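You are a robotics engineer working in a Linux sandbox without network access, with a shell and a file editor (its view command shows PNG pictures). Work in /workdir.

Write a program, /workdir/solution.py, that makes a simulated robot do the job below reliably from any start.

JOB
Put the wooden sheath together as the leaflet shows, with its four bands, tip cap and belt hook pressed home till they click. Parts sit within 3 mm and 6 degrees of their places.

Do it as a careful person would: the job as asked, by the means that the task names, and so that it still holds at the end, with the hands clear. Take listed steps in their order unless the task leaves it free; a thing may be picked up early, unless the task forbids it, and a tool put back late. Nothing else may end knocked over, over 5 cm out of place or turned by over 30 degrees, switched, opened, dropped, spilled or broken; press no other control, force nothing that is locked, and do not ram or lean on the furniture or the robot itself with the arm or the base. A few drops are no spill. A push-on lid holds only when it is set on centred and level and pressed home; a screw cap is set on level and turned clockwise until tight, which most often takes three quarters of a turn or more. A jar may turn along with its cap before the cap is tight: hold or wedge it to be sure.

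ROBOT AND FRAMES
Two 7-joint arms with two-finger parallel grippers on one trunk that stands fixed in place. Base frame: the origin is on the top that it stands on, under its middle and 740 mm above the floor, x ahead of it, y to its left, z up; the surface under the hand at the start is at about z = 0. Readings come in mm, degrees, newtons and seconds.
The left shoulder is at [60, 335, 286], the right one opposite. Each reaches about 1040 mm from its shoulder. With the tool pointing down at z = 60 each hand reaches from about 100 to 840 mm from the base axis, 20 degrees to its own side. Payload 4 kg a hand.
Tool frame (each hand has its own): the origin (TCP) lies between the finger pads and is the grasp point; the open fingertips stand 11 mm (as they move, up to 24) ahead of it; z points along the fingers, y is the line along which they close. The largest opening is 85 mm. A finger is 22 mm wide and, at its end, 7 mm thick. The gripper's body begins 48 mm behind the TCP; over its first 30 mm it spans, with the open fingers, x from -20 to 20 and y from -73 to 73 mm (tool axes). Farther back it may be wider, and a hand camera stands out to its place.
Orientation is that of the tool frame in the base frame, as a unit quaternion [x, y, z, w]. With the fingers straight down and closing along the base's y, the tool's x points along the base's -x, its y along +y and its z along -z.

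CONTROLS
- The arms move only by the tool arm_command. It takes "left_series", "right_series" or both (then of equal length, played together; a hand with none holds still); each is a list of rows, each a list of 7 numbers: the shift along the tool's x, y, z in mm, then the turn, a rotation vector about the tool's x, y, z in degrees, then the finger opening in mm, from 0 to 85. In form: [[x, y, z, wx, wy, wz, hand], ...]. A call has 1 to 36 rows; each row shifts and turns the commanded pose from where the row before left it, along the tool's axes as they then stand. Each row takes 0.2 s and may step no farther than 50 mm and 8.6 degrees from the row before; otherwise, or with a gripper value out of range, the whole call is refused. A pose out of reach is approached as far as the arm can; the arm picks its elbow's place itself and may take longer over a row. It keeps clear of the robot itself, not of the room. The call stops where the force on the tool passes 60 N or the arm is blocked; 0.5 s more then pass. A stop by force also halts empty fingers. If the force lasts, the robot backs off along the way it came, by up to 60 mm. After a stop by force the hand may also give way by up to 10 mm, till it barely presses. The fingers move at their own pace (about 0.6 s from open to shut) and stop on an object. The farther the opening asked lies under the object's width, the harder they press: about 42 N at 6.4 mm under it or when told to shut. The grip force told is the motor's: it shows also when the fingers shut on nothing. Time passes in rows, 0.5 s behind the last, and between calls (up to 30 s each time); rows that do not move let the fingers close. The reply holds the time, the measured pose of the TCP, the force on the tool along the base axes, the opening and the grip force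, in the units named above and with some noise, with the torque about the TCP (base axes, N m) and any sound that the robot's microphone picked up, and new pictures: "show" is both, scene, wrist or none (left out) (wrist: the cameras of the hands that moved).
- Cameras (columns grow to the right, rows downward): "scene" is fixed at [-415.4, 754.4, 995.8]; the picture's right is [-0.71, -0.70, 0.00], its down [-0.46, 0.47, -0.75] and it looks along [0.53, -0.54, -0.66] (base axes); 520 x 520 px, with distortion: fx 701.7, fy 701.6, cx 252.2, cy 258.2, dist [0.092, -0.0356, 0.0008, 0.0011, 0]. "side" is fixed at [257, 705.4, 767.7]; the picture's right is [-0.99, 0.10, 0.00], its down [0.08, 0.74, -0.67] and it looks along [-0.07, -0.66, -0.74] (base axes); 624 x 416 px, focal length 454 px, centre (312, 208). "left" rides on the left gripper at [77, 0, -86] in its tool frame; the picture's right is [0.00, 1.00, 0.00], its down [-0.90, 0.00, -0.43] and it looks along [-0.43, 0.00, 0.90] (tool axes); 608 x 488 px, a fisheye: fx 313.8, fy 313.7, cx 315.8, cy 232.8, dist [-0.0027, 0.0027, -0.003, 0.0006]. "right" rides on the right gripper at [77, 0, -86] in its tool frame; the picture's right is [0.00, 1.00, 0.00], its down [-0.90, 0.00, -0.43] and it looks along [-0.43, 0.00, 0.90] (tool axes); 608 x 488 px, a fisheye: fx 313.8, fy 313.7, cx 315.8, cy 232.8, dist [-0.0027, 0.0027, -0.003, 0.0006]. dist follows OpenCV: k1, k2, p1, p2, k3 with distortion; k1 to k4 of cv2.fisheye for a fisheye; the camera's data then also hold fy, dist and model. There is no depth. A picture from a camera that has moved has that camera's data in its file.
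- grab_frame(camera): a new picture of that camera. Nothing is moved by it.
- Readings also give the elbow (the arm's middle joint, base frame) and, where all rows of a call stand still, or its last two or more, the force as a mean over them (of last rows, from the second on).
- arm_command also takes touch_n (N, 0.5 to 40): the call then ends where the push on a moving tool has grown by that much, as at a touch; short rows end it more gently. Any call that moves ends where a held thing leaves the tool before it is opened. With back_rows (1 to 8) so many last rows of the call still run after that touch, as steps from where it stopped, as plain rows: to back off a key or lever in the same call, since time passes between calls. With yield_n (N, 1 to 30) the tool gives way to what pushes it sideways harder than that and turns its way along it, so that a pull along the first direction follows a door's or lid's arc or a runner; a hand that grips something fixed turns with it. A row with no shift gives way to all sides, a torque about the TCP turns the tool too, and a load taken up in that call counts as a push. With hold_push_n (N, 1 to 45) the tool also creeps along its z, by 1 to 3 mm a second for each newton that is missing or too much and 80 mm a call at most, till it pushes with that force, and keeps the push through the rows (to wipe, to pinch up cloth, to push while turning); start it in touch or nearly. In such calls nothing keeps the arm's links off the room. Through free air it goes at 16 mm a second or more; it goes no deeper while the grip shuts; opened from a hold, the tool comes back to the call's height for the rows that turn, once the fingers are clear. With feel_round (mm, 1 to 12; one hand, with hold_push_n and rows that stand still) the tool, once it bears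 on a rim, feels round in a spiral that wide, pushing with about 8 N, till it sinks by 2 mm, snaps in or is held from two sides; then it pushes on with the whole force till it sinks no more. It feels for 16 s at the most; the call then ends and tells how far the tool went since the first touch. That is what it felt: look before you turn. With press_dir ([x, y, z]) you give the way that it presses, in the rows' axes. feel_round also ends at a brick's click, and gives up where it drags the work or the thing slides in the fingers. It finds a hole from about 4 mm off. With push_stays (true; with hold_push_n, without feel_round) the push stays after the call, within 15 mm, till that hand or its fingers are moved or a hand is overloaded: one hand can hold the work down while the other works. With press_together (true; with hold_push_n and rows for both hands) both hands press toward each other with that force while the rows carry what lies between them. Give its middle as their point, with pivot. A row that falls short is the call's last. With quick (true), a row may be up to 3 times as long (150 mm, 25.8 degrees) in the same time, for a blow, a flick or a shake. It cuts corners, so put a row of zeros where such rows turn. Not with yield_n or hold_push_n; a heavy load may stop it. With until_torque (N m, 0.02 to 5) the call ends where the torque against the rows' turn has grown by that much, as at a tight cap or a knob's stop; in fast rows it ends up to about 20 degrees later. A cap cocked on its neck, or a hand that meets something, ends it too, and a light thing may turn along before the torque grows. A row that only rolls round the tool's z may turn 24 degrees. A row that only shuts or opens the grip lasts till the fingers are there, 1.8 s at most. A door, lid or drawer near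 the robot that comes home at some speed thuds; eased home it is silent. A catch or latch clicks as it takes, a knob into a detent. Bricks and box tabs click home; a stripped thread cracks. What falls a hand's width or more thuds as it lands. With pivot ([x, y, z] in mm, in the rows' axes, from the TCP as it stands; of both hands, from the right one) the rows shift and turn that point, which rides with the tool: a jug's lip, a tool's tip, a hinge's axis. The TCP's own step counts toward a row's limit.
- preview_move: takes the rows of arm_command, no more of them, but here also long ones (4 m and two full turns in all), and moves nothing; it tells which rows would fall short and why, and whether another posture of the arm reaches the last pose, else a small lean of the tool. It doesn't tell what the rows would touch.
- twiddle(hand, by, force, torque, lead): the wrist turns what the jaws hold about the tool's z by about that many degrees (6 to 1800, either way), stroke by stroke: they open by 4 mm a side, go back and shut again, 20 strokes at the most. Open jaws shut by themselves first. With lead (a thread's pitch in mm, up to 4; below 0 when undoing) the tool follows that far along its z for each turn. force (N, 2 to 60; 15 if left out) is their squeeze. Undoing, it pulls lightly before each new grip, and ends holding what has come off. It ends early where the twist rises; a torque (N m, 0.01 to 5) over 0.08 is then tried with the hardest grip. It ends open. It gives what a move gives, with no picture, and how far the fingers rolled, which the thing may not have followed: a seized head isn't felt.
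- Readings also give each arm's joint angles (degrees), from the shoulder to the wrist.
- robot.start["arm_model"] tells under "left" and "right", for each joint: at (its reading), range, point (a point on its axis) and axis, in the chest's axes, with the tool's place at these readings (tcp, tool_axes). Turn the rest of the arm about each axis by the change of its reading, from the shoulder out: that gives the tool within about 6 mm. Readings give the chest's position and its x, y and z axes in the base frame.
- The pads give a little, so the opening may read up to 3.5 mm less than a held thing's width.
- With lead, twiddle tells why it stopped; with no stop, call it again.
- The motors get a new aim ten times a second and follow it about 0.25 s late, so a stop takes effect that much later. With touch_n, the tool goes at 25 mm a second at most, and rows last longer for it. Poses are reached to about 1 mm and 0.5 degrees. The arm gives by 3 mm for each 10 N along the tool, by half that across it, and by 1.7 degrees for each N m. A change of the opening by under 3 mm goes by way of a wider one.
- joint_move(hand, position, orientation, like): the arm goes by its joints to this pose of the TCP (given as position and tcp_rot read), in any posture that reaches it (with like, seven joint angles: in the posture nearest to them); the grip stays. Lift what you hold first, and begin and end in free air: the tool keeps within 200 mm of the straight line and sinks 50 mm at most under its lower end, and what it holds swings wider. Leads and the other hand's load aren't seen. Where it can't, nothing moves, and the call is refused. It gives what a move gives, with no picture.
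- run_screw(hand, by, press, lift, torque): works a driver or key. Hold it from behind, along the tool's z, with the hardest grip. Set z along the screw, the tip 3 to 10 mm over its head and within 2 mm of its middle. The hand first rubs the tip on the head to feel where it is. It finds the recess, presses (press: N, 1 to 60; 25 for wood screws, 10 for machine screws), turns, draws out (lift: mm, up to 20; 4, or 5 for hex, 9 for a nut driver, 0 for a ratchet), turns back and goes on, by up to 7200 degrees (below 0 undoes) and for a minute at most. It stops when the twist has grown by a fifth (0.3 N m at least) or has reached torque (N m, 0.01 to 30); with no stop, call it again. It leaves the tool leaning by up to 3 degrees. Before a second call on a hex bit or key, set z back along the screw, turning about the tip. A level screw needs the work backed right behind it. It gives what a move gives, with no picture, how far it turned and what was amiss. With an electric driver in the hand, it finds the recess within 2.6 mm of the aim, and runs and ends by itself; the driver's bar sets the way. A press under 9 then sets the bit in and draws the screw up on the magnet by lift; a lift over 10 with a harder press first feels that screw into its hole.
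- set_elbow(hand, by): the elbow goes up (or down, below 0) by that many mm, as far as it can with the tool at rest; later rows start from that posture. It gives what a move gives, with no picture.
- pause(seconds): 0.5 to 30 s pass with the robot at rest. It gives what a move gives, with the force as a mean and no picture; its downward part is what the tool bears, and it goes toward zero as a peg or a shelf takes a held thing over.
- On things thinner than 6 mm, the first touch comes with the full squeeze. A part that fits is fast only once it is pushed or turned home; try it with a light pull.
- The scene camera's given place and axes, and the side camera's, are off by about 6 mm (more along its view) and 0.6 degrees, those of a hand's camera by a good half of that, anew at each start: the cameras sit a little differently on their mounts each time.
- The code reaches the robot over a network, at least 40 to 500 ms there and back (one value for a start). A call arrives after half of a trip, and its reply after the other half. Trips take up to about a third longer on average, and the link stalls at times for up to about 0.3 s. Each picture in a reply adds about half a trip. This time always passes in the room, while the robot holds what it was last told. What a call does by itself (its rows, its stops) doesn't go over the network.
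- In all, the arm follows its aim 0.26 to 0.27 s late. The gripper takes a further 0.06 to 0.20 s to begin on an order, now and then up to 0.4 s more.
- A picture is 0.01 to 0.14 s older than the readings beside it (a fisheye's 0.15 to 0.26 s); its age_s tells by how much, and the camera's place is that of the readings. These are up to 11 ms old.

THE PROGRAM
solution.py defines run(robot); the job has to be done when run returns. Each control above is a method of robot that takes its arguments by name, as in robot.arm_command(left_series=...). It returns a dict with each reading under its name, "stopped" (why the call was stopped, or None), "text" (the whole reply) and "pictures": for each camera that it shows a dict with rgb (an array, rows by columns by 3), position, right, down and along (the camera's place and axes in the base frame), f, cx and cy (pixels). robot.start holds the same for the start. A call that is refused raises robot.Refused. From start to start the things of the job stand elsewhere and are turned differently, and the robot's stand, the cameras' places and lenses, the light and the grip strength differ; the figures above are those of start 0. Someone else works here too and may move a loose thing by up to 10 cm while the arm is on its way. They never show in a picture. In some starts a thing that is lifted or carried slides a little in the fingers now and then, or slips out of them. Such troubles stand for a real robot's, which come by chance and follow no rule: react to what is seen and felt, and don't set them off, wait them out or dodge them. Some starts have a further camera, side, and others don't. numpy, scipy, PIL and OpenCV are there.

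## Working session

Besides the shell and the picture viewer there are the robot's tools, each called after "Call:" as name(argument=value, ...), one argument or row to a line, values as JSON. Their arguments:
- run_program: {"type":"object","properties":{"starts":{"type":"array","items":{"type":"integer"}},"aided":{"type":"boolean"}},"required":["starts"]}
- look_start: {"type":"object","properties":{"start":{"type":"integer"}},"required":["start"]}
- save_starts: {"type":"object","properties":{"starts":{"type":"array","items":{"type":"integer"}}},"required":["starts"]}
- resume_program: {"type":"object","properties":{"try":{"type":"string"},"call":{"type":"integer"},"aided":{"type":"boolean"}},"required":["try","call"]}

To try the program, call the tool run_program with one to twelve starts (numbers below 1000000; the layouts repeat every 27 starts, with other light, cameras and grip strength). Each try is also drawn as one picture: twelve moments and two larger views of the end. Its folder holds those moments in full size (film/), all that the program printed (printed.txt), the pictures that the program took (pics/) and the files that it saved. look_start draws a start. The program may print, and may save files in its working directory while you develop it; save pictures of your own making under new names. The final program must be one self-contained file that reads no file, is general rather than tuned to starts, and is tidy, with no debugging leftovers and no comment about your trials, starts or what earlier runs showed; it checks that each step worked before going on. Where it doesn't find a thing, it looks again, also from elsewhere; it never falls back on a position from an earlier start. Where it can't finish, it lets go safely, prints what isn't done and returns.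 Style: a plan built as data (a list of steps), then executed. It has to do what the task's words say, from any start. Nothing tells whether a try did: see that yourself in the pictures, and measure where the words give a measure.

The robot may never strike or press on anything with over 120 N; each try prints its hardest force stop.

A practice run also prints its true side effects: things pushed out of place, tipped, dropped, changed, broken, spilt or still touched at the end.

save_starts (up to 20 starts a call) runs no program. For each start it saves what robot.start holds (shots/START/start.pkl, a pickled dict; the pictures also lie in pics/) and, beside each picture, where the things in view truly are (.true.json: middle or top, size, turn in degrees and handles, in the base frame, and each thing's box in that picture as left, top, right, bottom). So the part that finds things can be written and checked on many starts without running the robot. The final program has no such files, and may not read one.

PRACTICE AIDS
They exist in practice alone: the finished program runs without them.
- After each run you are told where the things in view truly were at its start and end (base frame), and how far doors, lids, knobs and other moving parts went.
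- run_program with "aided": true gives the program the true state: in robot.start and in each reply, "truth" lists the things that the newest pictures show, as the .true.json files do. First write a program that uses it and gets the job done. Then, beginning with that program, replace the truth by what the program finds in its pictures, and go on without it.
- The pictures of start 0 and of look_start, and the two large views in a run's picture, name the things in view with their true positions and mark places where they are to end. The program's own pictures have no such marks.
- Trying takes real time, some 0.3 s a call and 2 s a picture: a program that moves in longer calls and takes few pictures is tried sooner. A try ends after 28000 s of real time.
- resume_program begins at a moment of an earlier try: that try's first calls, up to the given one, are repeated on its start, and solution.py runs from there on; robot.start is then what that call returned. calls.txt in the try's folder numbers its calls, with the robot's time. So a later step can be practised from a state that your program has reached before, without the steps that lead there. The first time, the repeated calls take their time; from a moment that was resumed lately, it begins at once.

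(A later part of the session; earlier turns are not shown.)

```bash
cd /workdir && wc -l src/*.py && cat build.sh && cat src/00_head.py src/10_geometry.py src/20_shapes.py
```

```text
    23 src/00_head.py
   111 src/10_geometry.py
   171 src/20_shapes.py
   193 src/30_views.py
   178 src/40_finding.py
   330 src/50_arms.py
    86 src/55_holds.py
   122 src/60_bench.py
   206 src/65_survey.py
   249 src/70_handling.py
   129 src/75_joining.py
   254 src/80_banding.py
   133 src/90_plan.py
  2185 total
#!/bin/bash
# usage: build.sh [dev tail ...]
cd /workdir
python - "$@" <<'P'
import glob,sys
text='\n\n\n'.join(open(f).read().strip('\n') for f in sorted(glob.glob('src/*.py')))+'\n'
open('dev/lib.py','w').write(text)
open('solution.py','w').write(text+''.join('\n\n'+open(f).read() for f in sys.argv[1:]))
P
python -c "import solution" 
"""Put the banded sheath together: pegs, front, four bands, tip cap and belt hook.

Lengths are in mm, angles in degrees, forces in N; a pose is a 4 x 4 matrix in the base frame.
The file goes from the bottom up: geometry, the parts' shapes, seeing, the arms, the skills, the plan.
"""
import functools
import itertools
import re
from dataclasses import dataclass, replace

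import cv2
import numpy as np
from scipy.optimize import least_squares, linear_sum_assignment
from scipy.spatial import ConvexHull, cKDTree
from scipy.spatial.transform import Rotation


class Trouble(Exception):
    """Something did not go as planned; the step is tried again from a new look."""


class NoWay(Trouble):
    """A hand has no free way to a pose; another pose may do."""
# ---------------------------------------------------------------- geometry

UP = np.array([0.0, 0.0, 1.0])
FINGERS_DOWN = np.diag([-1.0, 1.0, -1.0, 1.0])
WRIST_TO_TCP = 309.5
inverse = np.linalg.inv


def norm(v):
    return np.linalg.norm(v, axis=-1)


def unit(v):
    return v / np.maximum(norm(v), 1e-9)[..., None]


def dot(a, b):
    return (a * b).sum(-1)


def wrap(angle):
    return (angle + 180) % 360 - 180


def shift(x=0.0, y=0.0, z=0.0):
    pose = np.eye(4)
    pose[:3, 3] = x, y, z
    return pose


def turn(x=0.0, y=0.0, z=0.0):
    """The turn about the origin that has this rotation vector."""
    pose = np.eye(4)
    pose[:3, :3] = Rotation.from_rotvec([x, y, z], degrees=True).as_matrix()
    return pose


def from_six(six):
    return shift(*six[:3]) @ turn(*six[3:])


def to_six(pose):
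    return np.r_[pose[:3, 3], Rotation.from_matrix(pose[:3, :3]).as_rotvec(degrees=True)]


def placed(pose, points):
    """Points in the frame of a pose, or of each of a stack of poses, as seen from outside."""
    moved = np.asarray(points, float) @ np.swapaxes(pose[..., :3, :3], -1, -2)
    return moved + (pose[:3, 3] if pose.ndim == 2 else pose[..., None, :3, 3])


def heading(pose):
    return np.degrees(np.arctan2(pose[..., 1, 0], pose[..., 0, 0]))


def pointing(yaw, lean):
    """A tool pointing down. At yaw 0 its camera is on the -x side; a lean above 0 puts the camera underneath."""
    return turn(z=yaw) @ turn(y=-lean) @ FINGERS_DOWN


def wrist_of(tools):
    return tools[..., :3, 3] - WRIST_TO_TCP * tools[..., :3, 2]


def to_stance(tool):
    """A tool pose as numbers that blend well: the wrist's x and y, the TCP's z, then yaw, pitch and roll."""
    angles = Rotation.from_matrix((tool @ FINGERS_DOWN)[:3, :3]).as_euler("ZYX", degrees=True)
    return np.r_[wrist_of(tool)[:2], tool[2, 3], angles]


def from_stances(stances):
    tools = np.tile(np.eye(4), (len(stances), 1, 1))
    tools[:, :3, :3] = Rotation.from_euler("ZYX", stances[:, 3:], degrees=True).as_matrix() @ FINGERS_DOWN[:3, :3]
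    tools[:, :3, 3] = stances[:, :3] + WRIST_TO_TCP * tools[:, :3, 2] * (1, 1, 0)
    return tools


def blend(stances, step, swing):
    """Tool poses along the legs between stances, about step mm and at most swing degrees apart."""
    out = []
    for a, b in zip(stances, stances[1:]):
        length = 12 * norm(np.diff(from_stances(np.linspace(a, b, 13))[:, :3, 3], axis=0)).max()
        count = int(np.ceil(max(length / step, np.abs(b[3:] - a[3:]).sum() / swing, 1e-3)))
        out.append(np.linspace(a, b, count + 1)[1:])
    return from_stances(np.vstack(out))


def corners(low, high):
    return np.array(list(itertools.product(*zip(low, high))), float)


def box_skin(low, high, gap):
    """Points on the faces of a box, at most gap apart."""
    axes = [np.linspace(a, b, int(np.ceil((b - a) / gap)) + 1) for a, b in zip(low, high)]
    grid = np.stack(np.meshgrid(*axes), -1).reshape(-1, 3)
    return grid[(np.isclose(grid, low) | np.isclose(grid, high)).any(1)]


def thinned(points, gap):
    """The lowest point in each cell of a grid."""
    points = points[np.argsort(points[:, 2])]
    return points[np.unique((points / gap).round(), axis=0, return_index=True)[1]]


def circle(radius, count=12):
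    angles = np.linspace(0, 2 * np.pi, count, endpoint=False)
    return radius * np.stack([np.cos(angles), np.sin(angles)], 1)


def prism(outline, bottom, top):
    return np.array([(x, y, z) for x, y in outline for z in (bottom, top)], float)
# ---------------------------------------------------------------- the shapes of the things

class Shape:
    """A body made of convex pieces, with points along their edges.

    Pits are the rims of its holes and rests the ways it can lie, the steadiest first. Twins are the turns that leave it
    fitting the same, looks those that leave it looking the same. If it has a face, that is what shows clear edges.
    """

    def __init__(self, name, colour, pieces, gap=2.0, pits=(), rests=(np.eye(4),), twins=(np.eye(4),), looks=None, face=None):
        self.name, self.colour, self.pieces, self.pits, self.twins, self.looks = name, colour, pieces, pits, twins, looks or twins
        self.points, self.face = np.vstack(pieces), face or self
        self.middle = (self.points.min(0) + self.points.max(0)) / 2
        self.rests = [shift(z=-placed(rest, self.points - self.middle)[:, 2].min()) @ rest @ shift(*-self.middle) for rest in rests]
        self.planes, self.rims, edges, walked = [], [], [], 0.0
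        for hull in map(ConvexHull, pieces):
            rows = []
            for face, k in itertools.product(range(len(hull.simplices)), range(3)):
                normals = hull.equations[[face, hull.neighbors[face, k]], :3]
                if face < hull.neighbors[face, k] and normals[0] @ normals[1] < 0.9999:
                    a, b = hull.points[np.delete(hull.simplices[face], k)]
                    rows += [(a + at * unit(b - a), unit(b - a), *normals) for at in np.arange(-walked % gap, norm(b - a), gap)]
                    walked += norm(b - a)
            self.planes.append(np.unique(hull.equations.round(6), axis=0))
            self.rims.append(np.vstack([hull.points] + [row[0] for row in rows[::3]]))
            edges += rows
        self.edges, self.skin = np.array(edges), thinned(np.vstack(self.rims), 4 * gap)

    def crossed(self, eye, ends, far=np.inf):
        """Which lines of sight pass through the body before they have gone far times the way to their ends."""
        hit = np.zeros(len(ends), bool)
        for planes in self.planes:
            rate = (ends - eye) @ planes[:, :3].T + 1e-12
            cut = -(planes[:, :3] @ eye + planes[:, 3]) / rate
            hit |= np.where(rate < 0, cut, 0).max(1) < np.where(rate > 0, cut, far).min(1, initial=far)
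        return hit

    def outline(self, eye):
        """Points of the outline seen from a place, and at each the way from the body's colour to the other one."""
        points, ways, one, two = self.edges.transpose(1, 0, 2)
        out = unit(np.cross(ways, points - eye))
        out *= np.sign(dot(out, one + two))[:, None]
        keep = dot(one, points - eye) * dot(two, points - eye) < 0
        keep[keep] = ~self.crossed(eye, points[keep] + 0.3 * out[keep])
        points, out = [points[keep]], [out[keep]]
        for rim in self.pits:
            across = unit(np.cross(np.roll(rim, -1, 0) - np.roll(rim, 1, 0), rim - eye))
            points.append(rim)
            out.append(across * np.sign(dot(across, rim.mean(0) - rim))[:, None])
        return np.vstack(points), np.vstack(out)


class Thing:
    """A shape that lies somewhere or rides on a carrier, which is a hand or another thing."""

    def __init__(self, shape, pose=None):
        self.shape, self.carrier = shape, None
        self.seat = pose            # its pose in the carrier's frame
        self.lost = pose is None
        self.clicked = False        # whether it has been heard to click home on its carrier
        self.home = False           # whether it is known to be home still
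        self.turnings = 0           # how often it was turned round because it did not fit
        self.misses = 0             # how often in a row the fingers failed to get hold of it

    @property
    def pose(self):
        return self.carrier.pose @ self.seat if self.carrier else self.seat

    @pose.setter
    def pose(self, pose):
        self.seat, self.lost = inverse(self.carrier.pose) @ pose if self.carrier else pose, False

    @property
    def middle(self):
        return placed(self.pose, self.shape.middle)

    def ride(self, carrier):
        pose, self.carrier = self.pose, carrier
        self.pose = pose

    def lose(self):
        """From now on only its last known place is kept, as a hint for the search."""
        self.ride(None)
        self.lost, self.clicked, self.home = True, False, False

    def moves_with(self, other):
        return other in (self, self.carrier) or (isinstance(self.carrier, Thing) and self.carrier.moves_with(other))

    def solids(self):
        return [placed(self.pose, piece) for piece in self.shape.pieces]


def round_pit(x, y, z, radius):
    return np.c_[circle(radius, 16), np.zeros(16)] + (x, y, z)


def square_pit(x, y, z, half_x, half_y):
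    steps = np.linspace(-0.75, 0.75, 6)
    rim = [(t, -1) for t in steps] + [(1, t) for t in steps] + [(-t, 1) for t in steps] + [(-1, -t) for t in steps]
    return np.c_[np.multiply(rim, (half_x, half_y)), np.zeros(len(rim))] + (x, y, z)


def rounded(half_width, half_height, radius):
    """The four corner arcs of a rectangle."""
    angles = np.radians(np.add.outer([0, 90, 180, 270], [0, 30, 60, 90]))
    centres = np.array([(1, 1), (-1, 1), (-1, -1), (1, -1)]) * (half_width - radius, half_height - radius)
    return centres[:, None] + radius * np.stack([np.cos(angles), np.sin(angles)], -1)


def along_x(outline, *xs):
    return np.array([(x, y, z) for y, z in np.reshape(outline, (-1, 2)) for x in xs], float)


def band_pieces(width, height, radius=4.6, wall=0.7, length=14.7):
    outer, inner = rounded(width / 2, height / 2, radius), rounded(width / 2 - wall, height / 2 - wall, radius - wall)
    bends = [np.vstack([outer[k], inner[k, [0, -1]]]) for k in range(4)]
    walls = [np.array([outer[k - 1, -1], inner[k - 1, -1], outer[k, 0], inner[k, 0]]) for k in range(4)]
    return [along_x(outline, -length / 2, length / 2) for outline in bends + walls]


# The sheath's frame: origin in the middle of the mouth's lower edge, x toward the tip, z up.
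# Its sections, each by two ends: x, half width, the front's height, and how far along x the rounding goes.
SECTIONS = np.array([[(0, 29.2, 17.6, 0.8), (70, 28.5, 18.4, 0)], [(70, 27.1, 17.3, 0), (135, 26.2, 16.6, 0)],
                     [(135, 24.8, 15.4, 0), (200, 23.7, 14.6, 0)], [(200, 22.2, 13.6, 0), (260, 21, 12.9, 0)],
                     [(260, 19.6, 11.9, 0), (315, 17.4, 11.1, 0)], [(315, 16.3, 10.1, 0), (335, 13.3, 8.4, -0.55)]])
# The spur's two pieces, by corners: x, y and the way that the rounding goes.
SPUR = [[(0, 20, 0.8, 0), (-7, 41.2, 0.65, -0.2), (-4, 43.7, 0.25, -0.6), (12, 34.2, 0, -1), (12, 20, 0, 0)],
        [(12, 20, 0, 0), (12, 34.2, 0, -1), (29, 28.7, 0, -1), (29, 20, 0, 0)]]
BACK_HEIGHT, SEEN_HEIGHT = 11.0, 10.0       # of the back's inner face: where it is touched, and where it is seen
HOLES = [(35, 20.5), (35, -20.5), (232, 14.8), (232, -14.8)]
SLOT_X, SLOT_Z = 35.2, 18.0


def wood_pieces(bottom, top, radius=0.0):
    """The sheath's outline as convex pieces with rounded upper edges; top(h) is the height where the front's is h."""
    outlines = [[(x, side * w, dx, -side, h) for x, w, h, dx in ends for side in (1, -1)] for ends in SECTIONS]
    pieces = []
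    for outline in outlines + [[(*corner, 17.6) for corner in piece] for piece in SPUR]:
        pieces.append(np.array([point for x, y, dx, dy, h in outline for point in [(x, y, bottom)] + [
            (x + a * radius * dx, y + a * radius * dy, top(h) - b * radius) for a, b in ((0, 1), (0.29, 0.29), (1, 0))]]))
    return pieces


def half_width(x):
    return np.interp(x, *SECTIONS.reshape(-1, 4).T[:2])


BACK = Shape("back", "wood", wood_pieces(0, lambda h: BACK_HEIGHT), face=Shape(
    "inner face", "wood", wood_pieces(SEEN_HEIGHT - 0.1, lambda h: SEEN_HEIGHT), pits=[round_pit(*hole, SEEN_HEIGHT, 3.4) for hole in HOLES]))
FRONT = Shape("front", "wood", wood_pieces(0, lambda h: h, 5), pits=[square_pit(SLOT_X, 0, SLOT_Z, 11.2, 5.5)])
SHEATH = Shape("sheath", "wood", wood_pieces(0, lambda h: h + BACK_HEIGHT, 5), pits=[square_pit(SLOT_X, 0, SLOT_Z + BACK_HEIGHT, 11.2, 5.5)])

HALF_TURNS = [np.eye(4), turn(x=180), turn(y=180), turn(z=180)]
PEG = Shape("peg", "dark", [np.vstack([prism(circle(2.85), -6.6, 6.6), prism(circle(1.7), -7.8, 7.8)])], 0.8,
            rests=[np.eye(4), turn(y=90)], twins=[flip @ turn(z=yaw) for flip in HALF_TURNS[:2] for yaw in range(0, 360, 15)])
BANDS = [Shape(f"band {k + 1}", "brass", band_pieces(*size), 1.5, rests=[np.eye(4), turn(y=90), turn(x=90)], looks=HALF_TURNS)
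         for k, size in enumerate([(56.3, 31), (51.7, 29.2), (46.6, 27.6), (41.4, 25.4)])]
CAP_SECTIONS = [(0, 16.6, 11.9), (2.5, 17.4, 11.8), (20, 17.3, 11.2), (27, 15.1, 10.4), (32, 10.3, 8.7), (34.3, 4.7, 4.4)]
CAP = Shape("tip cap", "brass", [np.vstack([along_x(rounded(w, h, min(4.4, 0.8 * h)), x) for x, w, h in CAP_SECTIONS])], 1.2,
            rests=[np.eye(4), turn(y=-90), turn(x=90), turn(y=90), turn(y=55), turn(y=90) @ turn(z=26)], looks=HALF_TURNS[:2])
# The hook from the side, with half its width: tenon, body and overhang. Its origin is where the tenon meets the body.
HOOK_PARTS = [([(-10.9, 0), (-10.9, -7.6), (-10, -8.6), (10, -8.6), (10.9, -7.6), (10.9, 0)], 4.5),
              ([(-16.5, 0), (16.1, 0), (13.5, 8.7), (9.6, 17.4), (-11.5, 16.2), (-16.8, 11.3)], 8.8),
              ([(13.5, 8.7), (29.7, 9.2), (33, 10.8), (30.1, 13.7), (9.6, 17.4)], 8.8)]
HOOK = Shape("belt hook", "dark", [prism(side, -half, half)[:, [0, 2, 1]] for side, half in HOOK_PARTS], 1.2,
             rests=[np.eye(4), turn(x=90), turn(x=-90), turn(x=180)])

PLATE = Shape("plate", "wood", [corners((-73, -44, 0), (73, 44, 16))] + [prism(circle(7, 6) + (12, y), 16, 22) for y in (-35, 35)], 4,
              pits=[round_pit(x, y, 16, 3.7) for x in (-53, -13) for y in (-20, 20)] + [square_pit(42, 0, 16, 5.5, 11.7)])
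LEAFLET = Shape("leaflet", "paper", [along_x([(-96, 0), (-94, 0), (45, 265)], -210, 210)], 8)
LEAFLET_SOLIDS = [corners((-220, -104 + 7.05 * i, 0), (220, 106, 13.25 * (i + 1))) for i in range(20)]
```

```bash
cd /workdir && cat src/50_arms.py src/55_holds.py
```

```text
# ---------------------------------------------------------------- the arms and the room they have

UPPER_ARM, FOREARM, LINK_RADIUS = 421.0, 314.0, 55.0
SPAN = 256.0, 726.0         # how near to the shoulder and how far from it the wrist can be
TWIST_LIMIT = 152.0         # of the two rolling wrist joints together
USUAL_ANGLES = [0, 25, 0, 90, 0, 60, 0]
WIDE_OPEN = 85.0


def tips_ahead(opening):
    """How far the fingertips stand ahead of the TCP."""
    return np.sqrt(3600 - (opening / 2 - 5) ** 2) - 35.9


def grip_pose(point, yaw, lean, width, across=0.0):
    """The tool pose that brings the fingertips' edge, at across mm along the tool's x, to a point."""
    return shift(*point) @ pointing(yaw, lean) @ shift(-across, 0, -tips_ahead(width))


def finger_boxes(opening):
    tip, half = tips_ahead(opening), opening / 2
    one = [((-11, half, tip - 38), (11, half + 7, tip)),
           ((-11, half, tip - 44), (11, half + 13, tip - 6)),
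           ((-15, half - 2, tip - 55), (15, half + 31, tip - 40))]
    return one + [((a[0], -b[1], a[2]), (b[0], -a[1], b[2])) for a, b in one]


def body_boxes(opening):
    half = 62 + 11 * opening / WIDE_OPEN
    return [((-20, -half, -95), (20, half, -48)), ((-56, -20, -122), (-30, 20, -84)),
            ((37, -14, -130), (98, 14, -84)), ((30, -47, -170), (81, 47, -142)),
            ((-37, -37, -240), (37, 37, -100)), ((-48, -48, -355), (48, 48, -240))]


@functools.lru_cache(None)
def hand_skin(opening, closing_to):
    """Points on the fingers, all the way as they close, and points on the rest of the hand."""
    sweep = np.linspace(opening, closing_to, int(np.ceil(abs(opening - closing_to) / 24)) + 1)
    fingers = np.vstack([box_skin(*box, 7.5) for width in sweep for box in finger_boxes(width)])
    fingers = fingers[np.argsort(-fingers[:, 2])]
    fingers = fingers[np.unique((fingers / 3).round(), axis=0, return_index=True)[1]]
    body = np.vstack([box_skin(*box, 20 if box[0][2] > -150 else 40) for box in body_boxes(opening)])
    return fingers, body


def shoulder_of(side):
    return np.array([60.0, 335.0 * side, 286.0])


def elbow_of(side, tools, swivel):
    """Where the elbow is when it is swung outward by swivel degrees from its highest place."""
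    line = wrist_of(tools) - shoulder_of(side)
    span, way = norm(line)[..., None], unit(line)
    level = unit(np.cross(UP, way))
    out = np.cross(way, level) * np.cos(np.radians(swivel)) + side * level * np.sin(np.radians(swivel))
    along = (UPPER_ARM ** 2 - FOREARM ** 2 + span ** 2) / (2 * span)
    return shoulder_of(side) + way * along + out * np.sqrt(np.maximum(UPPER_ARM ** 2 - along ** 2, 0))


def posture(side, tools):
    """The wrist's distance from the shoulder, its bend and its twist."""
    wrist, ahead = wrist_of(tools), tools[..., :3, 2]
    forearm = unit(wrist - elbow_of(side, tools, 0))
    level = unit(np.cross(UP, wrist - shoulder_of(side)))
    carried = level - (dot(level, ahead) / (1 + dot(forearm, ahead)))[..., None] * (forearm + ahead)
    twist = np.arctan2(dot(carried, tools[..., :3, 0]), -dot(carried, tools[..., :3, 1]))
    bend = np.arccos(np.clip(dot(forearm, ahead), -1, 1))
    return norm(wrist - shoulder_of(side)), np.degrees(bend), np.degrees(twist)


def upper_arm_rise(side, tools):
    """The upper arm's angle above the level; near 90 the shoulder's joints line up and the elbow swings about."""
    line, upper = wrist_of(tools) - shoulder_of(side), elbow_of(side, tools, 0) - shoulder_of(side)
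    return np.degrees(np.arctan2(upper[..., 2], dot(upper[..., :2], unit(line[..., :2]))))


def strain(side, tools):
    """Near 0 where the arm is at ease, growing toward its limits."""
    span, bend, twist = posture(side, tools)
    return (np.maximum(0, SPAN[0] + 40 - span) / 40 + np.maximum(0, span - SPAN[1] + 40) / 40
            + np.maximum(0, 20 - bend) / 20 + (twist / TWIST_LIMIT) ** 4)


def own_stand():
    """The post in the robot's middle and the two arms' columns."""
    post = [prism(circle(50), 0, 50), corners((-110, -30, 0), (70, 30, 110)), prism(circle(22) - (3, 0), 0, 220), prism(circle(30) - (45, 0), 0, 900)]
    return post + [prism(circle(52) + (60, 335 * side), 0, 360) for side in (1, -1)]


class Room:
    """The heights of all that stands on the table, and the wall behind it."""

    CORNER, SIZE, MARGINS = np.array([-250.0, -750.0]), 1500, (1.5, 8.0)

    def __init__(self, solids, wall):
        self.wall_normal, self.wall_distance = wall
        self.heights = np.zeros((2, self.SIZE, self.SIZE), np.float32)
        for solid in sorted(solids + own_stand(), key=lambda s: s[:, 2].max()):
            for heights, margin in zip(self.heights, self.MARGINS):
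                grown = (solid[:, None, :2] + circle(margin, 8)).reshape(-1, 2) - self.CORNER
                outline = cv2.convexHull((grown[:, ::-1] * 8).round().astype(np.int32))
                cv2.fillConvexPoly(heights, outline, float(solid[:, 2].max()), shift=3)

    def gap(self, points, wide=True):
        """How far each set of points stays above everything."""
        cells = np.clip(points[..., :2] - self.CORNER + 0.5, 0, self.SIZE - 1).astype(np.int32)
        return (points[..., 2] - self.heights[int(wide)][cells[..., 0], cells[..., 1]]).min(-1)

    def wall_gap(self, points):
        return self.wall_distance - points @ self.wall_normal

    def in_reach(self, side, tools):
        span, bend, twist = posture(side, tools)
        return ((span > SPAN[0]) & (span < SPAN[1]) & (bend < 108) & (np.abs(twist) < TWIST_LIMIT)
                & (upper_arm_rise(side, tools) < 78) & (self.wall_gap(elbow_of(side, tools, 22)) > LINK_RADIUS))

    def hand_gaps(self, tools, opening, closing_to):
        """The fingers' height above things with the narrow and the wide margin, and the body's."""
        fingers, body = (placed(tools, skin) for skin in hand_skin(round(opening), round(closing_to)))
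        free = np.minimum(self.wall_gap(body).min(-1), self.wall_gap(fingers).min(-1)) > 15
        return self.gap(fingers, wide=False), self.gap(fingers), np.where(free, self.gap(body), -1.0)


def link_line(a, b, count=8):
    return a[..., None, :] + (b - a)[..., None, :] * np.linspace(0, 1, count)[:, None]


class Arm:
    """Another arm as an obstacle."""

    def __init__(self, side, tool, opening, elbow=None):
        elbow = elbow_of(side, tool, 15) if elbow is None else elbow
        self.hand = cKDTree(placed(tool, np.vstack(hand_skin(round(opening), round(opening)))))
        self.links = cKDTree(np.vstack([link_line(shoulder_of(side), elbow, 16), link_line(elbow, wrist_of(tool), 12)]))

    def gap(self, side, tools, opening):
        """How near an arm with these tool poses comes to this one."""
        def nearest(tree, points):
            return np.minimum(tree.query(points, distance_upper_bound=200)[0].min(-1), 200)

        fingers, body = hand_skin(round(opening), round(opening))
        skin = placed(tools, np.vstack([fingers[::6], body[::2]]))
        elbows = elbow_of(side, tools, 15)
        links = np.concatenate([link_line(shoulder_of(side), elbows), link_line(elbows, wrist_of(tools))], -2)
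        return np.min([nearest(self.hand, skin), nearest(self.links, skin) - LINK_RADIUS,
                       nearest(self.hand, links) - LINK_RADIUS, nearest(self.links, links) - 2 * LINK_RADIUS], 0)


def sketch_ways(side, start, goal):
    """Ways from one tool pose to another, as stances: up, across and down. The lowest and straightest come first."""
    first, last = to_stance(start), to_stance(goal)
    short = wrap(last[3] - first[3])
    chance = np.random.default_rng(0)
    detours = [None, (400, 60 * side, 0.5), (420, 260 * side, 0.5), (540, 0, 0.5), (330, -100 * side, 0.5)]
    detours += [(chance.uniform(200, 600), side * chance.uniform(-200, 450), chance.uniform()) for _ in range(25)]
    for detour in detours:
        for level, swing in itertools.product((0, 75, 110, 160, 230, 310, 380), (short, short - 360 * np.sign(short))):
            end = np.r_[last[:3], first[3] + swing, last[4:]]
            across = [np.r_[s[:2], max(s[2], level), s[3:]] for s in (first, end)]
            if detour:
                part_way = across[0] + (across[1] - across[0]) * detour[2]
                across.insert(1, np.r_[detour[:2], part_way[2:4], 0, 0])
            if level == 0 or level > min(first[2], last[2]):
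                yield [first, *across, end]


def free_ways(room, other, side, start, goal, opening, load=None, headroom=18.0):
    """Those of the ways on which the arm stays in its range and clear of everything."""
    at_start, at_goal = other.gap(side, np.array([start, goal]), opening)
    arm_gap = min(at_start - 4, max(at_goal - 4, 4), 25)
    for way in sketch_ways(side, start, goal):
        whole = np.vstack([[start], blend(way, 25, 8)])
        span, bend, twist = posture(side, whole)
        elbow_gap, rise = room.wall_gap(elbow_of(side, whole, 22)), upper_arm_rise(side, whole)
        limits = [(np.abs(twist), TWIST_LIMIT + 8), (-span, 4 - SPAN[0]), (span, SPAN[1] + 4), (bend, 112),
                  (-elbow_gap, -LINK_RADIUS), (rise, 83)]
        if np.abs(np.diff(twist)).max() > 90 or any(value.max() > max(limit, value[0] + 3) for value, limit in limits):
            continue
        high = blend([way[1], *way[1:-1]], 14, 5)
        _, fingers, body = room.hand_gaps(high, opening, opening)
        if fingers.min() < headroom or body.min() < headroom / 2:
            continue
        if load is not None and room.gap(placed(high, load)).min() < headroom / 2:
            continue
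        if other.gap(side, whole, opening).min() > arm_gap:
            yield way


# ---------------------------------------------------------------- driving the robot

class Hand:
    """One hand: its readings, its moves and its pictures."""

    def __init__(self, rig, name, side):
        self.rig, self.name, self.side = rig, name, side
        self.opening = WIDE_OPEN
        self.mount = inverse(self.tool) @ View(rig.reply["pictures"][name]).pose      # the camera in the tool's frame
        self.load = None                        # the thing in the fingers
        self.grasp, self.gripped = None, 0.0    # how they took it, and how wide it was then

    def reading(self, what):
        return np.array(self.rig.reply[f"{self.name}_{what}"], float)

    @property
    def tool(self):
        pose = shift(*self.reading("position"))
        pose[:3, :3] = Rotation.from_quat(self.reading("tcp_rot")).as_matrix()
        return pose

    pose = tool

    @property
    def width(self):
        return float(self.reading("gripper_width"))

    @property
    def other(self):
        return next(hand for hand in self.rig.hands if hand is not self)

    def has_load(self):
        return self.load is not None and self.width > self.gripped - 2.5

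    def as_obstacle(self):
        return Arm(self.side, self.tool, self.width, self.reading("elbow"))

    def rows(self, tools):
        steps = inverse(np.vstack([[self.tool], tools[:-1]])) @ tools
        return [[*map(float, to_six(step)), float(self.opening)] for step in steps]

    def line_to(self, goal, step=25.0):
        first, last = to_stance(self.tool), to_stance(goal)
        last[3] = first[3] + wrap(last[3] - first[3])
        return blend([first, last], step, 6)

    def move(self, goal, step=25.0, **how):
        """Go straight to a tool pose; tells whether the move was stopped."""
        return self.rig.play({self: self.line_to(goal, step)}, **how)

    def rise(self, by, step=25.0, **how):
        return self.move(shift(z=by) @ self.tool, step, **how)

    def settle(self, goal, within=0.4, step=25.0):
        """Go to a tool pose and take out what is left of the error; the arm's joints stick a little, so it may take some goes."""
        aim = goal
        for attempt in range(8):
            if self.move(aim, step, still=1):
                raise Trouble(f"the {self.name} hand was stopped")
            error = to_six(inverse(self.tool) @ goal)
            if norm(error[:3] * (1, 1, 0.6)) < within + 0.07 * attempt and norm(error[3:]) < 0.6:
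                return
            aim = self.tool @ from_six(0.7 * error)
        if norm(error[:3]) > 2.5:
            raise Trouble(f"the {self.name} hand fell short of its aim")

    def ease(self):
        """Give way to what pushes on the hand, till hardly any force is left."""
        self.move(self.tool, still=2)
        for _ in range(4):
            force = self.reading("mean force")
            if norm(force) < 1.6:
                return
            self.move(shift(*0.6 * force) @ self.tool, 1.0, still=3)

    def grip(self, *openings):
        """Bring the fingers to some openings, one after the other."""
        self.opening = openings[-1]
        self.rig.send({self: [[0.0] * 6 + [float(opening)] for opening in np.repeat([*openings, self.opening], 2)]})

    def is_wound(self):
        """Whether the shoulder or the wrist has flipped over, which leaves the arm little room to move."""
        angles = self.reading("joint angles")
        return angles[1] < -5 or np.abs(angles[[0, 2, 4]]).max() > 125

    def swing_to(self, tool):
        """Go to a tool pose by the joints, into the arm's usual posture."""
        self.rig.take(self.rig.robot.joint_move(hand=self.name, position=tool[:3, 3].tolist(), like=USUAL_ANGLES,
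                                                orientation=Rotation.from_matrix(tool[:3, :3]).as_quat().tolist()))

    def can_follow(self, way):
        tools = blend(way, 60, 20)
        tools = tools[np.unique(np.linspace(0, len(tools) - 1, 36).round().astype(int))]
        return "fall short" not in self.rig.robot.preview_move(**{f"{self.name}_series": self.rows(tools)})["text"]

    def follow(self, way, room):
        """Drive along a way, in legs between which the elbow is kept up and off the wall; tells if it arrived."""
        tools = blend(way, 28 if self.load else 45, 8)
        leg = 6 if room.wall_gap(shoulder_of(self.side)) < 250 else 14
        for i in range(0, len(tools), leg):
            if self.rig.play({self: tools[i:i + leg]}, still=int(i + leg >= len(tools))):
                raise Trouble(f"the {self.name} arm was stopped on its way")
            self.tuck_elbow(room)
            if norm(self.tool[:3, 3] - tools[i:i + leg][-1, :3, 3]) > 8:
                return False
        return True

    def tuck_elbow(self, room):
        elbow = self.reading("elbow")
        below = elbow_of(self.side, self.tool, 0)[2] - elbow[2]
        if below > (10 if room.wall_gap(elbow) < LINK_RADIUS + 70 else 40):
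            self.rig.take(self.rig.robot.set_elbow(hand=self.name, by=float(below)))

    def picture(self):
        return View(self.rig.robot.grab_frame(camera=self.name)["pictures"][self.name], self)


class Rig:
    """The robot: both hands, its newest readings and what it has heard."""

    def __init__(self, robot):
        self.robot, self.reply = robot, robot.start
        self.clicks = self.pops = 0         # how often a part was heard to snap home, and to come loose
        self.hands = Hand(self, "left", 1), Hand(self, "right", -1)

    def take(self, reply):
        self.reply = reply
        heard = " ".join(re.findall(r"heard:(.*)", reply["text"]))
        self.clicks, self.pops = self.clicks + heard.count("snap"), self.pops + heard.count("pop")
        return reply["stopped"]

    def send(self, rows, **how):
        """Run some hands' rows, together; tells why they were stopped, if they were."""
        for i in range(0, max(map(len, rows.values())), 36):
            stopped = self.take(self.robot.arm_command(**{f"{hand.name}_series": rows[hand][i:i + 36] for hand in rows}, **how))
            if stopped:
                return stopped
        return None

    def play(self, ways, still=0, **how):
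        """Move hands through tool poses, and then hold them still for some rows."""
        return self.send({hand: hand.rows(tools) + [[0.0] * 6 + [float(hand.opening)]] * still for hand, tools in ways.items()}, **how)
# ---------------------------------------------------------------- ways to hold each part

@dataclass(eq=False)
class Hold:
    """Where the tool is in a part's frame, how wide the part is there, and how much less good this is than the best."""
    pose: np.ndarray
    width: float
    cost: float = 0.0
    rough: bool = False         # good for moving the part, but not for fitting it


def low_corner(x, z, yaw, lean, width):
    """The tool pose whose fingertips have their lower corner at this x and z."""
    return grip_pose((x, 0, z), yaw, lean, width, 11 * np.sign(lean))


def centred(x, z, yaw, lean, width):
    """The tool pose whose fingertips have their middle at this x, and their lower corner at this z."""
    return grip_pose((x, 0, z + 11 * abs(np.sin(np.radians(lean)))), yaw, lean, width)


def upright_holds(places, bottom, width, leans=(0, -15, 15, -30, 30)):
    """Holds across y from above, for some places along x; width tells how wide the part is at each."""
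    return [Hold(centred(x + np.cos(np.radians(yaw)) * lean / 10, bottom, yaw, lean, width(x)), width(x), abs(lean) / 30 + abs(x - places[0]) / 60)
            for x in places for yaw in (0, 180) for lean in leans]


def tumbling_holds(frame, half_x, half_z, width):
    """Holds across a box's y, slanted so that it can be taken lying on one side and put down on the next."""
    holds = []
    for quarter, yaw in itertools.product(range(4), (0, 180)):
        long, high = (half_z, half_x) if quarter % 2 else (half_x, half_z)
        inward = (long - 1.5 - 22 * np.cos(np.radians(32))) * np.cos(np.radians(yaw))
        holds.append(Hold(frame @ turn(y=90 * quarter) @ low_corner(inward, 1.5 - high, yaw, 32, width), width, 1.5))
    return holds


def endwise_holds(frame, length, x, z):
    """Holds by a part's two ends, for where there is no room beside it."""
    return [Hold(frame @ turn(z=quarter) @ centred(x, z, yaw, lean, length), length, 3.0, True)
            for quarter in (90, -90) for yaw, lean in ((180, 30), (180, 45), (0, -30), (0, -45))]


def brass_holds(shape, length, width, height):
    """The first hold is the one for threading: the hand leans toward the sheath's tip, with its camera underneath."""
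    middle = shape.middle[0]
    frame = shift(middle)
    holds = ([Hold(frame @ centred(min(5, 15 - middle), 2.2 - height / 2, 180, WORK_LEAN, width), width)]
             + upright_holds([middle, 6][:1 + (shape is CAP)], 3 - height / 2, lambda x: width, ALL_LEANS)
             + tumbling_holds(frame, length / 2, height / 2, width)[:4]
             + tumbling_holds(frame @ turn(x=90), length / 2, width / 2, height)[:4]
             + endwise_holds(frame, length, *((-2, 1.8 - height / 2) if shape is CAP else (width / 2 - 8, height / 2 - 16))))
    every_way = [replace(hold, pose=look @ hold.pose) for look in shape.looks for hold in holds]
    return [every_way[i] for i in sorted(np.unique([hold.pose.round(2) + 0.0 for hold in every_way], axis=0, return_index=True)[1])]


def peg_holds():
    """For a standing peg, also hard by a wall; for one that lies and is to be stood up; and for one that lies and is only to be moved."""
    lying = turn(y=-90)
    by_the_edge = [grip_pose((0, 0, 1.5), 0, 0, 6, across) for across in (8.5, -8.5)]
    return ([Hold(grip_pose((0, 0, 1.5), 0, 0, 6, 6.5), 6)]
            + [Hold(low_corner(-np.sign(lean) * inward, z, 0, lean, 6), 6, abs(lean) / 25 + 0.5 * (lean < 0) + (size > 30) + z - 0.6)
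               for size, inward, z in ((15, 4.0, 0.6), (30, 2.5, 0.6), (45, 0.0, 0.6), (45, 0.0, 3.0)) for lean in (size, -size)]
            + [Hold(pose, 6, 1.0) for pose in by_the_edge]
            + [Hold(shift(z=0.6) @ turn(x=roll) @ shift(z=-1.5) @ pose, 6.5, 6.0, True) for pose in by_the_edge for roll in (30, -30)]
            + [Hold(lying @ low_corner(4.6, -2.4, 0, -60, 6), 6, 1.0), Hold(lying @ centred(5, -2.3, 0, 0, 6), 6, 0.5)]
            + [Hold(lying @ low_corner(-lean / 20, -2.4, 0, lean, 6), 6, 2.0) for lean in (-30, 30)])


def wood_width(x):
    return 2 * half_width(x)


WORK_LEAN = 25.0
ALL_LEANS = 0, -15, 15, -30, 30, -45, 45, -60
HOLDS = {
    PEG: peg_holds(),
    BACK: upright_holds([150, 118], 1.5, wood_width),
    FRONT: upright_holds([150, 118, 180], 3.0, wood_width),
    SHEATH: upright_holds([115, 166], 1.5, wood_width),
    CAP: brass_holds(CAP, 35, 36, 25),
    HOOK: (upright_holds([0], 2.0, lambda x: 18, ALL_LEANS) + tumbling_holds(shift(*HOOK.middle) @ turn(z=90), 8.8, 13, 49.6)
           + endwise_holds(shift(*HOOK.middle), 49.6, -2, -10)
           + [Hold(centred(x, 6.0, yaw, -60, 18), 18, 4.0, True) for x, yaw in ((13, 0), (-8, 180))]),
    **{band: brass_holds(band, 15, *size) for band, size in zip(BANDS, [(58, 32), (53, 30), (48, 28), (43, 26.5)])},
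}
```

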